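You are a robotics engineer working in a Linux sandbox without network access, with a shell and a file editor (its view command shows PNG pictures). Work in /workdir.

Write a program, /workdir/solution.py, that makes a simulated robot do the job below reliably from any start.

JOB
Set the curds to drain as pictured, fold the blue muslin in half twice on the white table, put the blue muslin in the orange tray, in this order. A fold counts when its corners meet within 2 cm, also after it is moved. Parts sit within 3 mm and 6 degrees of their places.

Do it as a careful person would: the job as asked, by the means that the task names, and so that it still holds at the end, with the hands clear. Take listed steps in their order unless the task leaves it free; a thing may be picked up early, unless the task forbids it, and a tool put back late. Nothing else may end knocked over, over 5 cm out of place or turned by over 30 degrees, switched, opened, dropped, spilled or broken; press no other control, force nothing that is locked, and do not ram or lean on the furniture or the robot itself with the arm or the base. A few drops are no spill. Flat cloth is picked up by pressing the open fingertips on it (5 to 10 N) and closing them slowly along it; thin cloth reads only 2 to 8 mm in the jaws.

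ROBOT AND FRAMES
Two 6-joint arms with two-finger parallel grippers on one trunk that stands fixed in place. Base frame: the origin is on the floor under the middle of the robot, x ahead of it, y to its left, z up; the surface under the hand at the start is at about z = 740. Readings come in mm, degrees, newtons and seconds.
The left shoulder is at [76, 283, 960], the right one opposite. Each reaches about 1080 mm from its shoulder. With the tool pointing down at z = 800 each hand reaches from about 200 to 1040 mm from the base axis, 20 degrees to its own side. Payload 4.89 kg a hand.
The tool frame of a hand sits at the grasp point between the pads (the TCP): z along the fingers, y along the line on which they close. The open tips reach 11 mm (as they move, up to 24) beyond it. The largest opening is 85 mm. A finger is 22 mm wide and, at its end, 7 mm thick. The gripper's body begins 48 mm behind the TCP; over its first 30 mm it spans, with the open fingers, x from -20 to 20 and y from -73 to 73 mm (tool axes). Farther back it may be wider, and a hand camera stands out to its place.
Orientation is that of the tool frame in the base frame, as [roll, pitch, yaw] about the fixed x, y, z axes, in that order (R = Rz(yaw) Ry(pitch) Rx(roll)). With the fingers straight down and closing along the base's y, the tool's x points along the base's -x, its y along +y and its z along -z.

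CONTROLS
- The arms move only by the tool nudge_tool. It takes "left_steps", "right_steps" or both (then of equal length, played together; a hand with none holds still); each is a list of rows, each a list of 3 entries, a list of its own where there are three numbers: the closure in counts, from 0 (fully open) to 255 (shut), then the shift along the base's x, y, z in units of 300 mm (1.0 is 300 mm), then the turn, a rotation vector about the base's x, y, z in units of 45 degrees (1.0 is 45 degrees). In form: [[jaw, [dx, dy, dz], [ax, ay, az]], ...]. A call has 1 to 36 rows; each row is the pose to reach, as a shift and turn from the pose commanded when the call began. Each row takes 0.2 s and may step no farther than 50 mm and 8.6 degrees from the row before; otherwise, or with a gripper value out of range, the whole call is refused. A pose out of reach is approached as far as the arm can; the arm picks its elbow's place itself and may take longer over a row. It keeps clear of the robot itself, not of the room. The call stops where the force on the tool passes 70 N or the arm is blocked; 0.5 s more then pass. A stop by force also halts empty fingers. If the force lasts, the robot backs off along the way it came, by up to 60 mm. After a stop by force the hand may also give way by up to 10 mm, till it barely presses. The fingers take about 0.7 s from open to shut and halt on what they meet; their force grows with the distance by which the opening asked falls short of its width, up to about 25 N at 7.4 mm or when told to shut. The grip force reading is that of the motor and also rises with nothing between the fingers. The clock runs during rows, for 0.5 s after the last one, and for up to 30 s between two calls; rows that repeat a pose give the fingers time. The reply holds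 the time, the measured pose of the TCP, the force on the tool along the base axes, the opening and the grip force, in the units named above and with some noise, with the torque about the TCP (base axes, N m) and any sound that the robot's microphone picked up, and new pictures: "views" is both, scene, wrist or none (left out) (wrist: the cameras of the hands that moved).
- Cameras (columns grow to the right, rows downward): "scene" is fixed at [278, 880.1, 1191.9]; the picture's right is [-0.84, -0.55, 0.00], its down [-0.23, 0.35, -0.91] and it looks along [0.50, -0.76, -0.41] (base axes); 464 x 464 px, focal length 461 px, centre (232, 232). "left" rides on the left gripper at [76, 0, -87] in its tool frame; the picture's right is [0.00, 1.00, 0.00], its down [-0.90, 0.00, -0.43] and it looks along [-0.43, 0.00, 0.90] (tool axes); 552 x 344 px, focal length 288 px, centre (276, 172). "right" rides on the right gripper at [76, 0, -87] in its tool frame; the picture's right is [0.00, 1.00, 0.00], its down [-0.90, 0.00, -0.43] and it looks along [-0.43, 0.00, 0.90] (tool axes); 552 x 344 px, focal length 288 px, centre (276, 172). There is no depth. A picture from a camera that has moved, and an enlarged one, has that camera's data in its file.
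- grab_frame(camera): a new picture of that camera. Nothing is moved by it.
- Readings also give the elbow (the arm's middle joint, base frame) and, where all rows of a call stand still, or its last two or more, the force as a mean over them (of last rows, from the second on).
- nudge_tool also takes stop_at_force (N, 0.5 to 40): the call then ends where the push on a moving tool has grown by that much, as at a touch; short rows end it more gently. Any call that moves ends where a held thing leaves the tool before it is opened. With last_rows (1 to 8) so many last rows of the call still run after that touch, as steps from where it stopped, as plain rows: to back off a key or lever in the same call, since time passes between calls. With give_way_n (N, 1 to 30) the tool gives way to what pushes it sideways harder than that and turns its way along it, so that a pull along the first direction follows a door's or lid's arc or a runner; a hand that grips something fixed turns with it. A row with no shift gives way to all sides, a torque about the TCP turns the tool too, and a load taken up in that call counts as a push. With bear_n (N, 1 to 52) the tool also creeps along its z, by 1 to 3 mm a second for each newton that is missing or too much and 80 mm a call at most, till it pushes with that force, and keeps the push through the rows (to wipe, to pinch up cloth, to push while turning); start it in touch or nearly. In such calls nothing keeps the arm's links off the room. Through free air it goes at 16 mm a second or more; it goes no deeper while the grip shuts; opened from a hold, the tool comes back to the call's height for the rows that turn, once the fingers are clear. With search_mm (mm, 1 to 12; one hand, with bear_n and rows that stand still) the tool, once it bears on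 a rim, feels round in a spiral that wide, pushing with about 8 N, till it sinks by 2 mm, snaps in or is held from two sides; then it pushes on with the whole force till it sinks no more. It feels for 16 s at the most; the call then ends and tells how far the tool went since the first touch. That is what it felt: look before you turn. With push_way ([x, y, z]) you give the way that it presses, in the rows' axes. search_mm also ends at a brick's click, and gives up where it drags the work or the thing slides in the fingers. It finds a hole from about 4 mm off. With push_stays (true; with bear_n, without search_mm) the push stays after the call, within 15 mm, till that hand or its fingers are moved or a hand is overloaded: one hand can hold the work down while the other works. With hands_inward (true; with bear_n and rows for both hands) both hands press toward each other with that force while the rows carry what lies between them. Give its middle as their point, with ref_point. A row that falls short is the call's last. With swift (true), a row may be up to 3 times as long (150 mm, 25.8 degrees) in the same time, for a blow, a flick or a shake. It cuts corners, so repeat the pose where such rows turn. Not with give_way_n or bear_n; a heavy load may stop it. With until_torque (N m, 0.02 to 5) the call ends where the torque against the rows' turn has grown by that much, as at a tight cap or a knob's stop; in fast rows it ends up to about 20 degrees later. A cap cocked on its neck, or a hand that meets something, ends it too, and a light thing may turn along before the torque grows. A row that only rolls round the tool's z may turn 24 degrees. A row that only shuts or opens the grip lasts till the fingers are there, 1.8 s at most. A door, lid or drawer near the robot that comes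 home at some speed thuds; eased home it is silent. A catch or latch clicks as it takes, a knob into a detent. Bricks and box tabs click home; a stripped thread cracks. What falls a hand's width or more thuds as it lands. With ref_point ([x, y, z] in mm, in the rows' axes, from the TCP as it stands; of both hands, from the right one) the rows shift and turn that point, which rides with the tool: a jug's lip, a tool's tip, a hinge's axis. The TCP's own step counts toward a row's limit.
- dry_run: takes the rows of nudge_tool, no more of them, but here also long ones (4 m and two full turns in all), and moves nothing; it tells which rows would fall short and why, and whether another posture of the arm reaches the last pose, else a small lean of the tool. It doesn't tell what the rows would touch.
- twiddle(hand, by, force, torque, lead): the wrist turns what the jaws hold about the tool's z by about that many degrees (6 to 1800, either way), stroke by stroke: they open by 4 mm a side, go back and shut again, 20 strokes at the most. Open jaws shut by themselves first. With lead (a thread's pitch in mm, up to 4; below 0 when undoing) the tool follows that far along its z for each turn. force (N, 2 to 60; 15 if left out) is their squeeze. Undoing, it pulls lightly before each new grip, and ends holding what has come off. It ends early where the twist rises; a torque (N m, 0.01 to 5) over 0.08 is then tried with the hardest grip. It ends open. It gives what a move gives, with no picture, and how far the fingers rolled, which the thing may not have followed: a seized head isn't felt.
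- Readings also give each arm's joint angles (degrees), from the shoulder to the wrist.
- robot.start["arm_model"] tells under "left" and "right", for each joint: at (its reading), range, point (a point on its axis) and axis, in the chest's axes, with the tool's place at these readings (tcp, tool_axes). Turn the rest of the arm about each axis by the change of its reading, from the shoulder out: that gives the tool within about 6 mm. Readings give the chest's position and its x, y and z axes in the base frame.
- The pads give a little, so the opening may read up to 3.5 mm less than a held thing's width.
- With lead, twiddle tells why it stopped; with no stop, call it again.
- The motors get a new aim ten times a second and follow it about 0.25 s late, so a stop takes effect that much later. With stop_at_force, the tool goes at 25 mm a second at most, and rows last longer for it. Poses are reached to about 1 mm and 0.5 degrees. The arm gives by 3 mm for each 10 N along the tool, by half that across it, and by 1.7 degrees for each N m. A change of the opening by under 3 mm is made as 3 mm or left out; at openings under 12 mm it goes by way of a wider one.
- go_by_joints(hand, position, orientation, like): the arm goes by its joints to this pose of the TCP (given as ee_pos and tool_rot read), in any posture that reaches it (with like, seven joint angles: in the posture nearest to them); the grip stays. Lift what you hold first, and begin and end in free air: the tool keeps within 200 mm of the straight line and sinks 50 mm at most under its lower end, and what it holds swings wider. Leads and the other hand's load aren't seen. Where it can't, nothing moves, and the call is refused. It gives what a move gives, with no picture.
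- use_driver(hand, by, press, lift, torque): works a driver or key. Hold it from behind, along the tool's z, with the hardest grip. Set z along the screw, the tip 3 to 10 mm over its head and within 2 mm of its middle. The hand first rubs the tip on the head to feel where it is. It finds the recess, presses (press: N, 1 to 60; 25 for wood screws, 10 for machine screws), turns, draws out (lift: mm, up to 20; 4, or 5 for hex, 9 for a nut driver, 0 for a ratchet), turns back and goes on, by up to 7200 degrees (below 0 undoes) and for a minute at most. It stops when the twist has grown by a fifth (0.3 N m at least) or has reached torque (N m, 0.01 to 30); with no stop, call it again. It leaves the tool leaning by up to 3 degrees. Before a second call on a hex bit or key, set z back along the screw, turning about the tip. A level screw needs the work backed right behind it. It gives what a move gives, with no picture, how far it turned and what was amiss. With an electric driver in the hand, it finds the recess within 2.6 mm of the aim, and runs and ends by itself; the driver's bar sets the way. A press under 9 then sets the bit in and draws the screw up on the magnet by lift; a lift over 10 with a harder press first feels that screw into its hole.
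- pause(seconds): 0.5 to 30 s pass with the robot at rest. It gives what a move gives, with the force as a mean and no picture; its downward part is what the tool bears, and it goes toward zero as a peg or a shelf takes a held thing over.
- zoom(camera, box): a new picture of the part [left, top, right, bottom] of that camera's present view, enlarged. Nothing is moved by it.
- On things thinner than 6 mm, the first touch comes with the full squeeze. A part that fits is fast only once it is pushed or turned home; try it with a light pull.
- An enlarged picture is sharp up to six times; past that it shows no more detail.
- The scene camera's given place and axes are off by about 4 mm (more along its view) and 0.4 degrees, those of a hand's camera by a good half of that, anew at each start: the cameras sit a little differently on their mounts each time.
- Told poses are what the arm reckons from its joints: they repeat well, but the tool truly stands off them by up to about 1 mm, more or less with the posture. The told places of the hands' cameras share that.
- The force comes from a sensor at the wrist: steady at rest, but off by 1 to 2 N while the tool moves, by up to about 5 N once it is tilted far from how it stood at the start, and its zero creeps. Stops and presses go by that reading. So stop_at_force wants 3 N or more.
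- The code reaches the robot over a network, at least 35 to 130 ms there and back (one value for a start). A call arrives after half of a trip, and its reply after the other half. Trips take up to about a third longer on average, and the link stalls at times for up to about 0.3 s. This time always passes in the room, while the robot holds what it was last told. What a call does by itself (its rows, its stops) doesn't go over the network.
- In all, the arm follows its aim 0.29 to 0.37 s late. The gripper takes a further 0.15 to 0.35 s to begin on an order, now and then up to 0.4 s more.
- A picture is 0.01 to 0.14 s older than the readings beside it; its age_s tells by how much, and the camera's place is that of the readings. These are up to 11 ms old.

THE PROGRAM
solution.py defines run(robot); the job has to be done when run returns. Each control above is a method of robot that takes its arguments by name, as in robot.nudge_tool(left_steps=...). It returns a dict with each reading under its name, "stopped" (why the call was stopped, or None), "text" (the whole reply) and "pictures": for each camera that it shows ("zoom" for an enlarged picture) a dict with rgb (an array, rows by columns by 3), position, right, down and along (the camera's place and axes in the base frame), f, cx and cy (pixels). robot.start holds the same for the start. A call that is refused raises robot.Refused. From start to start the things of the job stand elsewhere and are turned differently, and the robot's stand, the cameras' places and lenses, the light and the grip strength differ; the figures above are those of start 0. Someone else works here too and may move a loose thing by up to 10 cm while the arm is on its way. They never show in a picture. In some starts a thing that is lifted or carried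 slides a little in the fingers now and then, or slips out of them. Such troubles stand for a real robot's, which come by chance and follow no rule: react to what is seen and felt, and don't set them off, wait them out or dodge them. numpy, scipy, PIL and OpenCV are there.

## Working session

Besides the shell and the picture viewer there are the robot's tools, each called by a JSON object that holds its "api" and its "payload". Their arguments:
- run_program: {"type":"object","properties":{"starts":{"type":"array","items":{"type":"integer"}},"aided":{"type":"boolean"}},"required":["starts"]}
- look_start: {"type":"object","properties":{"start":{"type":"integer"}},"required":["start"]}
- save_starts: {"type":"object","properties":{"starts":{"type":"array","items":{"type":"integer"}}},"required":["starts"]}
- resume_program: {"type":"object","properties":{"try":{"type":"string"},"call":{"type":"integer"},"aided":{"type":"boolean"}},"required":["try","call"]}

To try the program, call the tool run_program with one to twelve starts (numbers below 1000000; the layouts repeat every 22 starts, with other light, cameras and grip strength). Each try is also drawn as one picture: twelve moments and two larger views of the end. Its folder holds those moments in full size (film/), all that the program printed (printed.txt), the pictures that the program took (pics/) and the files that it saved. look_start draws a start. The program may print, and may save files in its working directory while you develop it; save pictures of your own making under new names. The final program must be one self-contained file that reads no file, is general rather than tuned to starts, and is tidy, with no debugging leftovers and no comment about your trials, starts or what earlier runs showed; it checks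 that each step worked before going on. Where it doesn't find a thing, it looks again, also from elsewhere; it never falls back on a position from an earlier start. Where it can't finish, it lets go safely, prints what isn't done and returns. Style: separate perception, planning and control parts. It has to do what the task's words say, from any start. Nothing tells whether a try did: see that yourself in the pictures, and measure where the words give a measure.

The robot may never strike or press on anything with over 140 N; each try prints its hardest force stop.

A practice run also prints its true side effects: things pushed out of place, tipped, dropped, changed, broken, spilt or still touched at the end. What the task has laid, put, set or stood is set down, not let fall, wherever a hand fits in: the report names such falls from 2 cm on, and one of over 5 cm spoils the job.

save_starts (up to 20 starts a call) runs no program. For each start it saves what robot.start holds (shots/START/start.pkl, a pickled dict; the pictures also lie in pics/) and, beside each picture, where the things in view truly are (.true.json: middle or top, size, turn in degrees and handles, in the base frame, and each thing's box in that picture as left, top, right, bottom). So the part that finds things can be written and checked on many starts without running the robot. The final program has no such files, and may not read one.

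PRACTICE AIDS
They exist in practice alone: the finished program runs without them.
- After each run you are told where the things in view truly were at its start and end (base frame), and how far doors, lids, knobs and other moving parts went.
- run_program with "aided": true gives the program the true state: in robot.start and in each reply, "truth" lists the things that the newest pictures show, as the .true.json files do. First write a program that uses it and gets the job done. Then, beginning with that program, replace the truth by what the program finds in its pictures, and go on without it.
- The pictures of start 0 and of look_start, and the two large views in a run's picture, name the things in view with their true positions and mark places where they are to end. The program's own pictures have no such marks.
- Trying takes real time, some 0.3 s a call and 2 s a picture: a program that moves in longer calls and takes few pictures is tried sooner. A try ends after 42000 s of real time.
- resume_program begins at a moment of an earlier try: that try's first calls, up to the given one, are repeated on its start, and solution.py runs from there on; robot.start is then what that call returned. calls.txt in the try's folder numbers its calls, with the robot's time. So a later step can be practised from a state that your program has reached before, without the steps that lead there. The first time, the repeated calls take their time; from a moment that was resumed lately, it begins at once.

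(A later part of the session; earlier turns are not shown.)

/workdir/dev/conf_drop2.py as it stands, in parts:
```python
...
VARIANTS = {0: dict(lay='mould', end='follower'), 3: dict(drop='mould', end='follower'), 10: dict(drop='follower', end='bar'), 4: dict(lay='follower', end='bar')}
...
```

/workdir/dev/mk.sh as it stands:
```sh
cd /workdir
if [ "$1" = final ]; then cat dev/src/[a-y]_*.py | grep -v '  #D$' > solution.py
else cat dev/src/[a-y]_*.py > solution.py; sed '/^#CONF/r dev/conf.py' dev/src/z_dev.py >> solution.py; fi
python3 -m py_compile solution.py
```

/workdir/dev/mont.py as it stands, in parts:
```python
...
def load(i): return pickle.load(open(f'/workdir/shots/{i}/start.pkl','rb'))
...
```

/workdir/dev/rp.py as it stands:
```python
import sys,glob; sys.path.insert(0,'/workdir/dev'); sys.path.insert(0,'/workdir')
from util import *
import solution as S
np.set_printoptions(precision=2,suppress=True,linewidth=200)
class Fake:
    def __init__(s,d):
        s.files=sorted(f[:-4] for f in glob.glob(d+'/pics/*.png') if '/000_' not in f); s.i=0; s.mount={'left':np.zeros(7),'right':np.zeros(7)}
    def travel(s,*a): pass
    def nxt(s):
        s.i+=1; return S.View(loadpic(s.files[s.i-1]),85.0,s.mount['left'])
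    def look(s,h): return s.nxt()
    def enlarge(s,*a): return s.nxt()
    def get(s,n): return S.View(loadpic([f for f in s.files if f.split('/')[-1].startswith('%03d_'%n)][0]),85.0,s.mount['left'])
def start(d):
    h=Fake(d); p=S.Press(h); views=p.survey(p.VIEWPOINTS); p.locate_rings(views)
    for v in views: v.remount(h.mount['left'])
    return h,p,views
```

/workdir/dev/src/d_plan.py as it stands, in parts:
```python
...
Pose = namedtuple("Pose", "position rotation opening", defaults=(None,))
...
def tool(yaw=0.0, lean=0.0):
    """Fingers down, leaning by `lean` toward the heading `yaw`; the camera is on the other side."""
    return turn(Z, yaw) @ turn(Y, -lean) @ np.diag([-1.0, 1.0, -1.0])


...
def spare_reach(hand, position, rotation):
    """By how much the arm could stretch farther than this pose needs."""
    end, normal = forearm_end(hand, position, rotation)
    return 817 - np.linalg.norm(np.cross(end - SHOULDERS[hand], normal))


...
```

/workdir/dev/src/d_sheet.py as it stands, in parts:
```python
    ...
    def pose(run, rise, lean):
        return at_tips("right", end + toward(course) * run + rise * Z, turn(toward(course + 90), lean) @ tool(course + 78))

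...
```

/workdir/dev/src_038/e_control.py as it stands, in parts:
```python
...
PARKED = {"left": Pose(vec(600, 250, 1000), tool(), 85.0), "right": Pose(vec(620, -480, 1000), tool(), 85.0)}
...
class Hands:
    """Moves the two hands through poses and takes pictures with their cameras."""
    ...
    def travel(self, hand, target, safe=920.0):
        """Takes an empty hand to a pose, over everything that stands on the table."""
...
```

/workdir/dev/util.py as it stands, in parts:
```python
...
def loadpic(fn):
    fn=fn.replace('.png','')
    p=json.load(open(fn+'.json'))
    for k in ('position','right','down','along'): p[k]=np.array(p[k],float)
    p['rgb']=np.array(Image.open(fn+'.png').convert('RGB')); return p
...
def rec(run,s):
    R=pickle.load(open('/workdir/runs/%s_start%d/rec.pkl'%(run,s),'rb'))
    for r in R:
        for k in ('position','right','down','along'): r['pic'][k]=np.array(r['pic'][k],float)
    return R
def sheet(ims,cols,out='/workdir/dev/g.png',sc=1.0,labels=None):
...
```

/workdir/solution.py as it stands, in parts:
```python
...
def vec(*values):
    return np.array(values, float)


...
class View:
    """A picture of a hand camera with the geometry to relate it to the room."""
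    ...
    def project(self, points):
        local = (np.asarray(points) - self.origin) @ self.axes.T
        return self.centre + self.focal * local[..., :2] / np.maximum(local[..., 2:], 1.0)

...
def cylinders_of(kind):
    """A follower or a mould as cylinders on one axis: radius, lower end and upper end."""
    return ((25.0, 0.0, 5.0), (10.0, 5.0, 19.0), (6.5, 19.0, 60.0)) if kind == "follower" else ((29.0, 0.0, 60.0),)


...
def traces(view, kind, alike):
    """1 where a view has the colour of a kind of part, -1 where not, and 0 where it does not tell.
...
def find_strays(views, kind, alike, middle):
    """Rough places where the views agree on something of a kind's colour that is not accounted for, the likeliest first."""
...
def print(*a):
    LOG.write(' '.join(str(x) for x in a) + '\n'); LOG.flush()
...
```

```bash
cd /workdir; cat > dev/lg.sh <<'EOF'
for s in $2; do echo "== $s"; awk '/^(DROP|LAY)/{f=1} f' /workdir/runs/$1_start$s/log.txt | grep -E '^(DROP|LAY|Trying|RIGHT|FILLED|CURD|Trace|Not done|   T )' | sed -E 's/array|np.float64|stemmed |curd //g; s/[()]//g; s/\. +/ /g; s/\.,/,/g; s/ +/ /g; s/([0-9])\.[0-9]+/\1/g' | awk '/^ T/{t=$0; n[$2]=t; next} {for(k in n) print n[k]; delete n; print}' | cut -c1-200; done
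EOF
sh dev/lg.sh 039 "0 3 10 4"
```

```text
== 0
LAY green mould [688 432 740 ] -52
 T green mould [687, 421, 769] -141 tilt 90
Trying again: laid
RIGHT None [850 252 740.] None
 T mustard portion [600, 765, 752] -90 tilt 0
 T old wedge [717, 764, 752] 10 tilt 0
Trying again: the green mould is not where it was
CURD 0 1
CURD 0 -0
RIGHT [686, 420, 769 ], [ 63, -77 , 0 ] [700 460 740.] [[699, 406, 774], -58, [-50, 41, -75], [694, 460, 789.], -0, [ 76, 0 , -64]]
 T green mould [759, 106, 778] -72 tilt 0
FILLED green mould
LAY yellow mould [862 215 740 ] -92
 T yellow mould [937, 200, 770] -91 tilt 0
Trying again: the left hand fell short
RIGHT None [700 460 740.] None
 T yellow mould [845, 105, 778] -91 tilt 0
FILLED yellow mould
LAY red mould [861 246 740 ] 106
 T red mould [862, 254, 769] 19 tilt 90
Trying again: laid
RIGHT None [700 460 740.] None
Trying again: the red mould is not where it was
CURD 0 -0
CURD 1 0
RIGHT [861, 254, 769 ], [-34, 94 , 0 ] [900 226 740.] [[853, 273, 773], 93, [ 40, -66, -62], [895, 227, 790 ], -15, [ 62, -16, -76]]
 T red mould [860, 253, 768] 19 tilt 90
 T follower [784, 325, 770] -86 tilt 0
Trying again: the stray red mould is not in the fingers
RIGHT None [700 460 740.] None
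Trying again: the red mould is not where it was
CURD -0 0
CURD 0 1
RIGHT [859, 253, 769], [-33, 94, -0] [900 226 740.] [[851, 272, 773], 90, [ 42, -66, -61], [895, 227, 790 ], -15, [ 62, -16, -76]]
 T follower [782, 326, 770] -87 tilt 0
Trying again: the stray red mould is not in the fingers
RIGHT None [700 460 740.] None
Trying again: the red mould is not where it was
CURD -0 0
CURD 0 1
RIGHT [859, 253, 769 ], [-31, 94, -0] [900 226 740.] [[852, 272, 773], 92, [ 36, -74, -56], [895, 227, 790], -15, [ 55, -14, -81]]
 T follower [785, 331, 770] -82 tilt 0
Trying again: the stray red mould is not in the fingers
Not done: setting the curds to drain; a red mould could not be put in its place.
== 3
DROP green mould 16 39 [788 130 786 ]
 T red mould [751, 192, 770] -91 tilt 0
 T green mould [803, 163, 775] -63 tilt 12
Trying again: the green mould is not in the fingers
RIGHT None [700 460 740.] None
Trying again: no green mould is in sight
RIGHT None [700 460 740.] None
 T green mould [758, 105, 778] -67 tilt 0
FILLED green mould
 T yellow mould [938, 203, 770] -104 tilt 0
DROP yellow mould 18 47 [846 151 776 ]
 T yellow mould [841, 203, 769] -177 tilt 90
Trying again: the yellow mould is not in the fingers
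RIGHT None [700 460 740.] None
Trying again: the yellow mould is not where it was
CURD -0 0
CURD 0 0
RIGHT [841, 202, 769], [-3, 99, -1] [700 460 740.] [[840 , 222, 774], 75, [ 18, -76, -61], [695, 460, 790.], -0, [ 64, 0 , -76]]
 T yellow mould [845, 105, 778] 176 tilt 0
FILLED yellow mould
DROP red mould 23 13 [928 118 776 ]
 T red mould [931, 105, 786] -66 tilt 23
Trying again: the red mould is not in the fingers
RIGHT None [700 460 740.] None
Trying again: no red mould is in sight
RIGHT None [700 460 740.] None
Trying again: no red mould is in sight
RIGHT None [700 460 740.] None
Trying again: no red mould is in sight
RIGHT None [700 460 740.] None
Trying again: no red mould is in sight
RIGHT None [700 460 740.] None
Trying again: no red mould is in sight
RIGHT None [700 460 740.] None
Trying again: no red mould is in sight
Not done: setting the curds to drain; a red mould could not be put in its place.
== 10
DROP follower 22 24 [933 128 824 ]
 T follower [932, 125, 838] -78 tilt 0
Trying again: the follower is not in the fingers
RIGHT None [700 421 740.] None
 T red mould [931, 104, 778] -90 tilt 0
 T follower [860, 287, 770] -101 tilt 0
Trying again: the follower does not go into its place
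FILLED follower
 T follower [860, 288, 770] -101 tilt 0
DROP follower 18 23 [849 127 824 ]
 T follower [852, 127, 838] -102 tilt 0
Trying again: the follower is not in the fingers
RIGHT [852, 126, 838], [ -0 , 1, 100 ] [890 291 740.] [[852, 126, 859], 6e-06, [ 0 , -1, -100 ], [890 , 291 , 791], -0, [ 0, 0, -100.]]
 T follower [845, 105, 822] -103 tilt 0
FILLED follower
 T follower [781, 290, 770] -109 tilt 0
DROP follower 15 42 [767 146 824 ]
 T follower [844, 372, 756] 43 tilt 109
Trying again: the follower is not in the fingers
 T follower [861, 390, 756] 29 tilt 109
RIGHT [859, 390, 755], [-83, 44, -31] [800 265 740.] [[848, 395, 771 ], -28, [ 50, -22, -83], [802, 267, 789], 45, [-57, -57, -57]]
 T follower [871, 291, 770] -166 tilt 0
 T old wedge [717, 764, 752] 10 tilt 0
Trying again: the left hand fell short
RIGHT None [760 265 740.] None
 T follower [759, 105, 822] -166 tilt 0
FILLED follower
Not done: setting the curds to drain; study over.
== 4
LAY follower [690 381 740 ] -86
 T follower [700, 390, 756] -159 tilt 109
Trying again: laid
RIGHT None [830 252 740.] None
 T follower [930, 105, 822] -70 tilt 0
FILLED follower
 T follower [845, 105, 822] -62 tilt 0
FILLED follower
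Trying again: no follower is in sight
RIGHT None [770 317 740.] None
Trying again: no follower is in sight
RIGHT None [770 317 740.] None
Trying again: no follower is in sight
RIGHT None [770 317 740.] None
Trying again: no follower is in sight
RIGHT None [770 317 740.] None
Trying again: no follower is in sight
RIGHT None [770 317 740.] None
Trying again: no follower is in sight
RIGHT None [770 317 740.] None
Trying again: no follower is in sight
Not done: setting the curds to drain; a follower could not be put in its place.
```

```bash
cd /workdir; grep -E '^FIT' runs/039_start3/log.txt | tail -4; echo; grep -E '^FIT' runs/039_start4/log.txt | tail -4; echo; awk '/^RIGHT.*859/{f=1} f' runs/039_start10/log.txt | head -22 | cut -c1-200
```

```text
FIT [932.4 105.  782.4  18.7   5.2] [0.7 0.2 0.  0. ]
FIT [932.7 105.1 782.7  19.9   5.6] [0.6 0.2 0.  0. ]
FIT [932.6 105.2 782.6  19.8   6.3] [0.7 0.2 0.  0. ]
FIT [932.6 105.4 782.7  19.    5. ] [0.7 0.2 0.  0. ]

FIT [1205.2   -2.3  640.1 -128.2  -35.2] [0. 0. 0. 0.]
FIT [699.6 387.4 752.1 103.1  33.7] [0.7 0.7 0.3 0. ]
FIT [1117.3  177.5  894.7   49.6   71.5] [0. 0. 0. 0.]
FIT [1111.4   53.5  847.1  -47.5 -192.8] [0. 0. 0. 0.]

RIGHT (array([852.9, 126.6, 838.8]), array([ -0. ,   1.3, 100. ])) [890. 291. 740.] [(array([852.9, 126.9, 859.9]), 6.946276750250107e-06, array([   0. ,   -1.3, -100. ])), (array([890. , 291. , 791.1
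#161 284.0 left [852.5, 127.9, 914.2] [-179.3, -0.2, -180.0] F [0.1, -0.1, 0.4] w 25.2 0.0  
#162 286.9 left [852.9, 126.6, 860.2] [-179.6, 0.1, -180.0] F [-0.5, 0.2, 0.4] w 25.2 0.1  
#163 288.3 left [853.0, 126.7, 860.3] [-179.6, 0.1, -180.0] F [-0.4, 0.1, 1.1] w 12.8 26.2  
#164 290.9 left [890.4, 290.8, 806.2] [179.8, 0.2, -180.0] F [0.1, 0.0, -0.2] w 12.8 26.3  
   T stemmed follower [889, 291, 784] -103.0 tilt 0
#165 293.4 left [890.2, 291.3, 791.8] [-179.8, -0.2, -180.0] F [0.5, -0.1, 0.5] w 12.8 26.2 stopped in row 10 (left hand): the force on the tool changed 
   T stemmed follower [889, 291, 770] -103.0 tilt 0
#166 294.9 left [890.2, 291.3, 791.8] [-179.8, -0.2, -180.0] F [0.6, 0.0, 0.0] w 26.9 0.0  
#167 296.5 left [889.6, 291.2, 841.8] [-179.8, -0.2, -180.0] F [0.5, -0.1, 0.1] w 26.9 0.0  
#168 298.6 left [889.9, 290.6, 920.2] [-179.8, 0.1, -180.0] F [0.3, -0.1, 0.2] w 85.2 0.0  
PART Part(kind='follower', foot=array([889.6, 291.1, 740. ]), direction=0.0) Grasp(pick_yaw=np.float64(0.0), place_yaw=np.float64(0.0), lean=np.float64(0.0))
#171 300.0 left [890.0, 291.7, 830.5] [179.9, 0.1, 180.0] F [-0.2, 0.1, 0.5] w 25.2 0.1  
#172 302.2 left [889.8, 291.1, 794.5] [179.9, 0.1, 180.0] F [-0.2, 0.1, 0.4] w 25.2 0.1  
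#173 303.7 left [889.9, 291.1, 794.5] [179.9, 0.1, 180.0] F [-0.4, 0.1, 0.5] w 12.8 26.4  
KEEP 17 held follower
HELD follower [ 0.   0.4 -0.4] 0.68
#176 309.9 left [845.0, 104.2, 878.7] [-179.8, -0.3, 180.0] F [0.6, 0.7, 0.0] w 12.8 25.9  
   T stemmed follower [844, 104, 854] -103.0 tilt 1
KEEP 18 held follower
HELD follower [0.8 0.2 0. ] 0.56
#179 311.1 left [845.0, 105.4, 870.4] [179.9, 0.1, -180.0] F [0.3, 0.0, -0.1] w 12.8 26.8  
```

```bash
cd /workdir/dev; cat > d12.py <<'EOF'
from rp import *
ims=[]
for s,kind,c in ((3,'red mould',(931,105,786)),(4,'follower',(700,390,756))):
    R=rec('039',s); mount=R[-1]['mount']['left']
    fs=sorted(glob.glob('/workdir/runs/039_start%d/pics/*.png'%s))[-6:]
    V=[S.View(loadpic(f),85.0,mount) for f in fs]
    alike=[(((33.5,8,20),),S.vec(931,105,740))] if s==3 else [(S.cylinders_of(kind),S.vec(x,105,792)) for x in (845,931)]
    A=[];B=[]
    for v in V:
        u,w=v.project(np.array(c)).astype(int); u=np.clip(u,-10,560); w=np.clip(w,-10,350); t=S.traces(v,kind,alike)
        cut=lambda im:np.pad(im,((80,80),(80,80),(0,0)))[w+20:w+140,u+20:u+140]
        A.append(cut(v.rgb.astype(np.uint8))); B.append(cut(np.dstack([(t*127+127).astype(np.uint8)]*3)))
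    ims+=A+B
    print(S.find_strays(V,kind,alike,S.vec(931 if s==3 else 759,105,748)))
sheet(ims,6,sc=1.6)
EOF
cat src/[a-y]_*.py > ../solution.py; python3 d12.py
```

```text
[array([966., 106., 780.])]
[array([690., 410., 755.]), array([1029.,  207.,  810.]), array([704., 363., 810.]), array([1039.,   61.,  810.])]
```

View /workdir/dev/g.png

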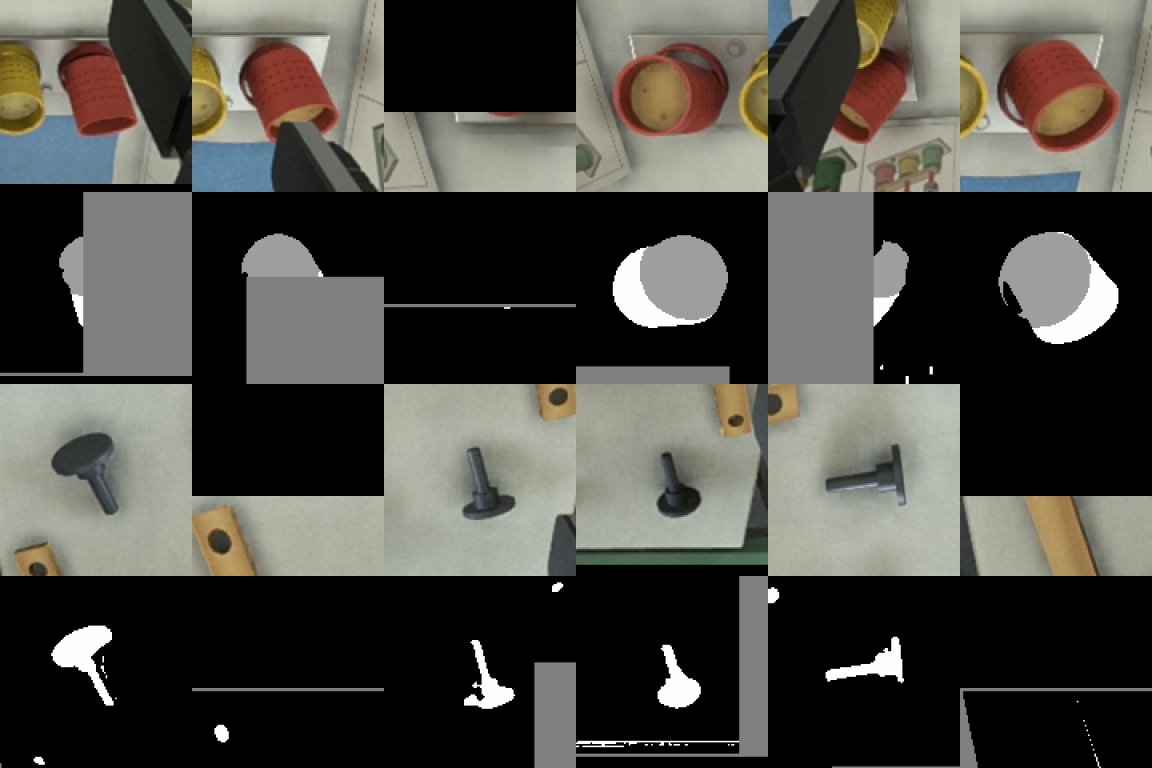

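```bash
cd /workdir; awk '/^RIGHT/{n++} n>=3' runs/039_start10/log.txt | head -24 | cut -c1-220; sed -n '/^LAY yellow/,+8p' runs/039_start0/log.txt | cut -c1-200; python3 - <<'EOF'
import pickle
s=pickle.load(open('/workdir/shots/0/start.pkl','rb'))
for j in s['arm_model']['left']['joints'] if 'joints' in s['arm_model']['left'] else [s['arm_model']['left']]: print(j)
EOF
```

```text
RIGHT (array([859.9, 390.1, 755.7]), array([-83.9,  44.1, -31.9])) [800. 265. 740.] [(array([848.5, 395.2, 771. ]), -28.441628924185093, array([ 50.7, -22.4, -83.2])), (array([802.3, 267.3, 789.6]), 45.000000000000014, a
#207 365.8 left [820.9, 407.6, 816.8] [177.1, 33.6, 151.4] F [-1.0, 0.0, 1.1] w 24.8 0.1  
   T old wedge [717, 764, 752] 10.0 tilt 0
#208 368.7 left [848.1, 395.2, 770.9] [177.6, 33.4, 151.7] F [-1.1, -0.1, 1.0] w 24.8 0.0  
#209 370.3 left [848.0, 395.2, 771.1] [177.7, 33.4, 151.7] F [-1.0, -0.3, 1.3] w 12.8 24.1  
   T stemmed follower [860, 389, 755] 35.0 tilt 109
#210 374.7 left [803.7, 274.9, 922.5] [-175.1, -50.0, -142.1] F [0.2, 1.6, -1.9] w 12.8 24.7  
   T stemmed follower [794, 265, 907] -170.0 tilt 26
#211 376.3 left [803.5, 274.8, 922.2] [-175.1, -50.0, -142.1] F [0.0, 1.7, -2.0] w 26.9 0.0  
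   T stemmed follower [871, 291, 770] -166.0 tilt 0
#212 377.1 left [804.1, 275.5, 923.5] [-175.0, -49.9, -142.1] F [0.4, 1.9, -1.7] w 26.9 0.2  
Trying again: the left hand fell short
#213 380.0 left [732.1, 105.4, 959.0] [-179.9, 11.8, -180.0] F [-0.6, 0.1, 0.7] w 85.2 0.0  
#215 383.3 left [779.2, 400.2, 1034.2] [179.9, 0.2, 89.8] F [0.4, -0.1, 0.3] w 85.2 0.1  
#217 385.0 left [780.3, 230.0, 1035.1] [179.9, -0.1, 89.9] F [0.4, 0.4, 0.1] w 85.2 0.1  
#219 390.7 left [780.4, 250.0, 1035.2] [179.9, 0.1, -89.8] F [0.1, -0.2, 0.5] w 85.2 0.0  
#221 393.4 left [780.5, 60.5, 1035.3] [179.9, 0.1, -89.8] F [0.1, -0.2, 0.7] w 85.2 0.2  
#223 397.5 left [659.7, 249.2, 1035.1] [-179.7, -0.1, 179.9] F [0.3, -0.2, 0.5] w 85.2 0.0  
#225 400.9 left [780.3, 99.8, 1034.8] [-179.8, -0.2, 90.0] F [-0.1, 0.1, 0.4] w 85.2 0.0  
RIGHT None [760. 265. 740.] None
#227 411.8 left [872.3, 290.7, 919.9] [179.6, 0.0, 180.0] F [0.1, 0.0, 0.3] w 85.2 0.1  
PART Part(kind='follower', foot=array([871.5, 290.5, 740. ]), direction=0.0) Grasp(pick_yaw=np.float64(0.0), place_yaw=np.float64(0.0), lean=np.float64(0.0))
#230 413.8 left [871.6, 289.9, 830.2] [-179.9, 0.1, -180.0] F [0.2, 0.2, 0.2] w 24.8 0.2  
#231 415.8 left [871.3, 290.5, 795.3] [-179.9, 0.2, -180.0] F [0.2, -0.2, 0.7] w 24.8 0.1  
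LAY yellow mould [862.5 215.8 740. ] -92
#97 164.1 left [923.4, 202.6, 899.9] [174.4, -3.2, 168.6] F [0.0, 0.6, -0.9] w 58.1 23.5  
   T yellow curd mould [923, 205, 880] -103.0 tilt 8
#98 169.9 left [935.9, 199.2, 899.4] [-180.0, 2.7, 179.8] F [-1.0, 0.8, -0.9] w 58.1 22.7  
   T yellow curd mould [937, 199, 879] -91.0 tilt 0
#99 176.2 left [936.6, 199.6, 838.0] [-180.0, 2.7, 179.8] F [-0.7, 0.4, -1.0] w 58.1 22.8  
   T yellow curd mould [937, 200, 818] -91.0 tilt 0
#100 182.0 left [936.0, 200.3, 790.2] [-179.8, 3.4, -179.7] F [-0.9, 0.5, 0.7] w 58.1 23.2 stopped in row 26 (left hand): the force on the tool changed 
   T yellow curd mould [937, 200, 770] -91.0 tilt 0
{'at': [-6.76, 9.9, 0.0, 103.01, 112.91, 89.99, -6.74], 'range': [[-170.0, 170.0], [-95.0, 112.0], [0.0, 0.0], [2.0, 164.0], [-66.0, 273.0], [-170.0, 170.0], [-175.0, 175.0]], 'point': [[60.0, 420.0, 0.0], [76.2, 283.0, 0.0], [76.2, 283.0, 0.0], [133.4, 421.6, 418.7], [492.0, 464.1, 266.1], [506.9, 338.0, 266.1], [606.2, 349.8, 166.1]], 'axis': [[0.0, 0.0, -1.0], [-0.1177, 0.9931, 0.0], [0.0, 0.0, 0.0], [-0.1177, 0.9931, 0.0], [0.1177, -0.9931, 0.0], [0.9931, 0.1177, 0.0], [0.0, 0.0002, 1.0]], 'slides': [False, False, False, False, False, False, False], 'tcp': [606.2, 349.7, 24.0], 'tool_axes': [[-1.0, -0.0003, 0.0], [-0.0003, 1.0, -0.0002], [0.0, -0.0002, -1.0]]}
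```

```bash
cd /workdir; cat > dev/conf.py <<'EOF'
MODE = "press"; TUNE = {}; VARIANTS = {}
def run(robot):
    hands = Hands(robot); rng = np.random.default_rng(1); hands.travel('right', PARKED['right']); hands.travel('left', Pose(vec(780, 300, 920), tool()))
    now = hands.pose('left'); n = 0
    while n < 150:
        yaw, lean = rng.uniform(-125, 125), rng.uniform(-56, 56); p = Pose(vec(rng.uniform(660, 1020), rng.uniform(100, 470), rng.choice([775, 920])), tool(yaw, lean))
        sp = spare_reach('left', *p[:2])
        if sp < -5 or sp > 45 and n % 3: continue
        n += 1
        rows = [[0, ((q.position - now.position) / 300).tolist(), (Rotation.from_matrix(q.rotation @ now.rotation.T).as_rotvec(degrees=True) / 45).tolist()] for q in [Pose(now.position, tool(yaw))] + [p]]
        r = robot.dry_run(left_steps=rows)
        if n < 3: print({k: v for k, v in r.items() if k != 'pictures'})
        print('DRY', round(sp), round(yaw), round(lean), p.position.round(), r['text'][:230].replace('\n', ' '))
EOF
sh dev/mk.sh
```

```text
(no output)
```

{"api": "run_program", "payload": {"starts": [0]}}

```text
start 0: the program ran to its end; ended at 13 s after 152 calls; force stops 0; side effects: none; picture: runs/040_start0/film.png
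truly, at the start (base frame, mm): green curd mould middle [851.0, 190.0, 770.0], turned -96.0 degrees; stemmed follower middle [787.0, 323.0, 770.0], turned -85.0 degrees; ring weight middle [772.0, 421.0, 750.0], turned -90.0 degrees; yellow curd mould middle [937.0, 199.0, 770.0], turned -91.0 degrees; stemmed follower middle [772.0, 215.0, 770.0], turned -78.0 degrees; ring weight middle [865.0, 404.0, 750.0], turned -60.0 degrees; red curd mould middle [652.0, 107.0, 770.0], turned -90.0 degrees; stemmed follower middle [888.0, 331.0, 770.0], turned -89.0 degrees; ring weight middle [954.0, 401.0, 750.0], turned -82.0 degrees; pressing bar middle [679.0, 297.0, 746.0], turned -73.0 degrees; blue muslin middle [836.0, -121.0, 740.0], its own corners [[681.0, 38.0, 741.0], [678.0, -265.0, 741.0], [982.0, -273.0, 741.0], [984.0, 29.0, 742.0]], 100% lying open; white table top [950.0, -70.0, 740.0], turned -90.0 degrees; cloth tray top [800.0, -436.0, 744.0], turned -72.0 degrees; orange tray middle [800.0, -436.0, 755.0], turned -72.0 degrees
truly, at the end (base frame, mm): green curd mould middle [851.0, 190.0, 770.0], turned -96.0 degrees; stemmed follower middle [787.0, 323.0, 770.0], turned -85.0 degrees; ring weight middle [772.0, 421.0, 750.0], turned -90.0 degrees; yellow curd mould middle [937.0, 199.0, 770.0], turned -91.0 degrees; stemmed follower middle [772.0, 215.0, 770.0], turned -78.0 degrees; ring weight middle [865.0, 404.0, 750.0], turned -60.0 degrees; red curd mould middle [652.0, 107.0, 770.0], turned -90.0 degrees; stemmed follower middle [888.0, 331.0, 770.0], turned -89.0 degrees; ring weight middle [954.0, 401.0, 750.0], turned -82.0 degrees; pressing bar middle [679.0, 297.0, 746.0], turned -73.0 degrees; blue muslin middle [836.0, -121.0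, 740.0], its own corners [[681.0, 38.0, 741.0], [678.0, -265.0, 741.0], [982.0, -273.0, 741.0], [984.0, 29.0, 742.0]], 100% lying open; white table top [950.0, -70.0, 740.0], turned -90.0 degrees; cloth tray top [800.0, -436.0, 744.0], turned -72.0 degrees; orange tray middle [800.0, -436.0, 755.0], turned -72.0 degrees; leaflet middle [1096.0, 175.0, 873.0], turned -92.0 degrees
```

```bash
cd /workdir; grep -v '^DRY' runs/040_start0/log.txt | tail -2 | cut -c1-500; grep '^DRY' runs/040_start0/log.txt | sort -k2 -n | grep -v -i -E 'every row|all rows|reach(ed|able)\.? *$' | cut -c1-210 | head -50; grep -c '^DRY' runs/040_start0/log.txt
```

```text
{'stopped': None, 'text': 'every row is in reach', 'every row is in reach': ''}
{'stopped': None, 'text': 'every row is in reach', 'every row is in reach': ''}
DRY -5 -10 -38 [804. 267. 775.] left hand would fall short: row 2 (row 2: joint 3 at its end (1 is at the shoulder); short by 3.0 mm and 1.0 degrees; no clear posture reaches the last pose from here; it does wi
DRY -5 56 -2 [943. 233. 920.] left hand would fall short: row 2 (row 2: joint 3 at its end (1 is at the shoulder); short by 4.0 mm and 0.0 degrees; no clear posture reaches the last pose from here; it does with
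DRY -4 116 -18 [997. 241. 920.] left hand would fall short: row 2 (row 2: joint 3 at its end (1 is at the shoulder); short by 5.0 mm and 0.0 degrees; no clear posture reaches the last pose from here; it does wi
DRY -4 80 37 [996. 455. 920.] left hand would fall short: row 2 (row 2: joint 3 at its end (1 is at the shoulder); short by 5.0 mm and 1.0 degrees; no clear posture reaches the last pose from here; it does with
150
```

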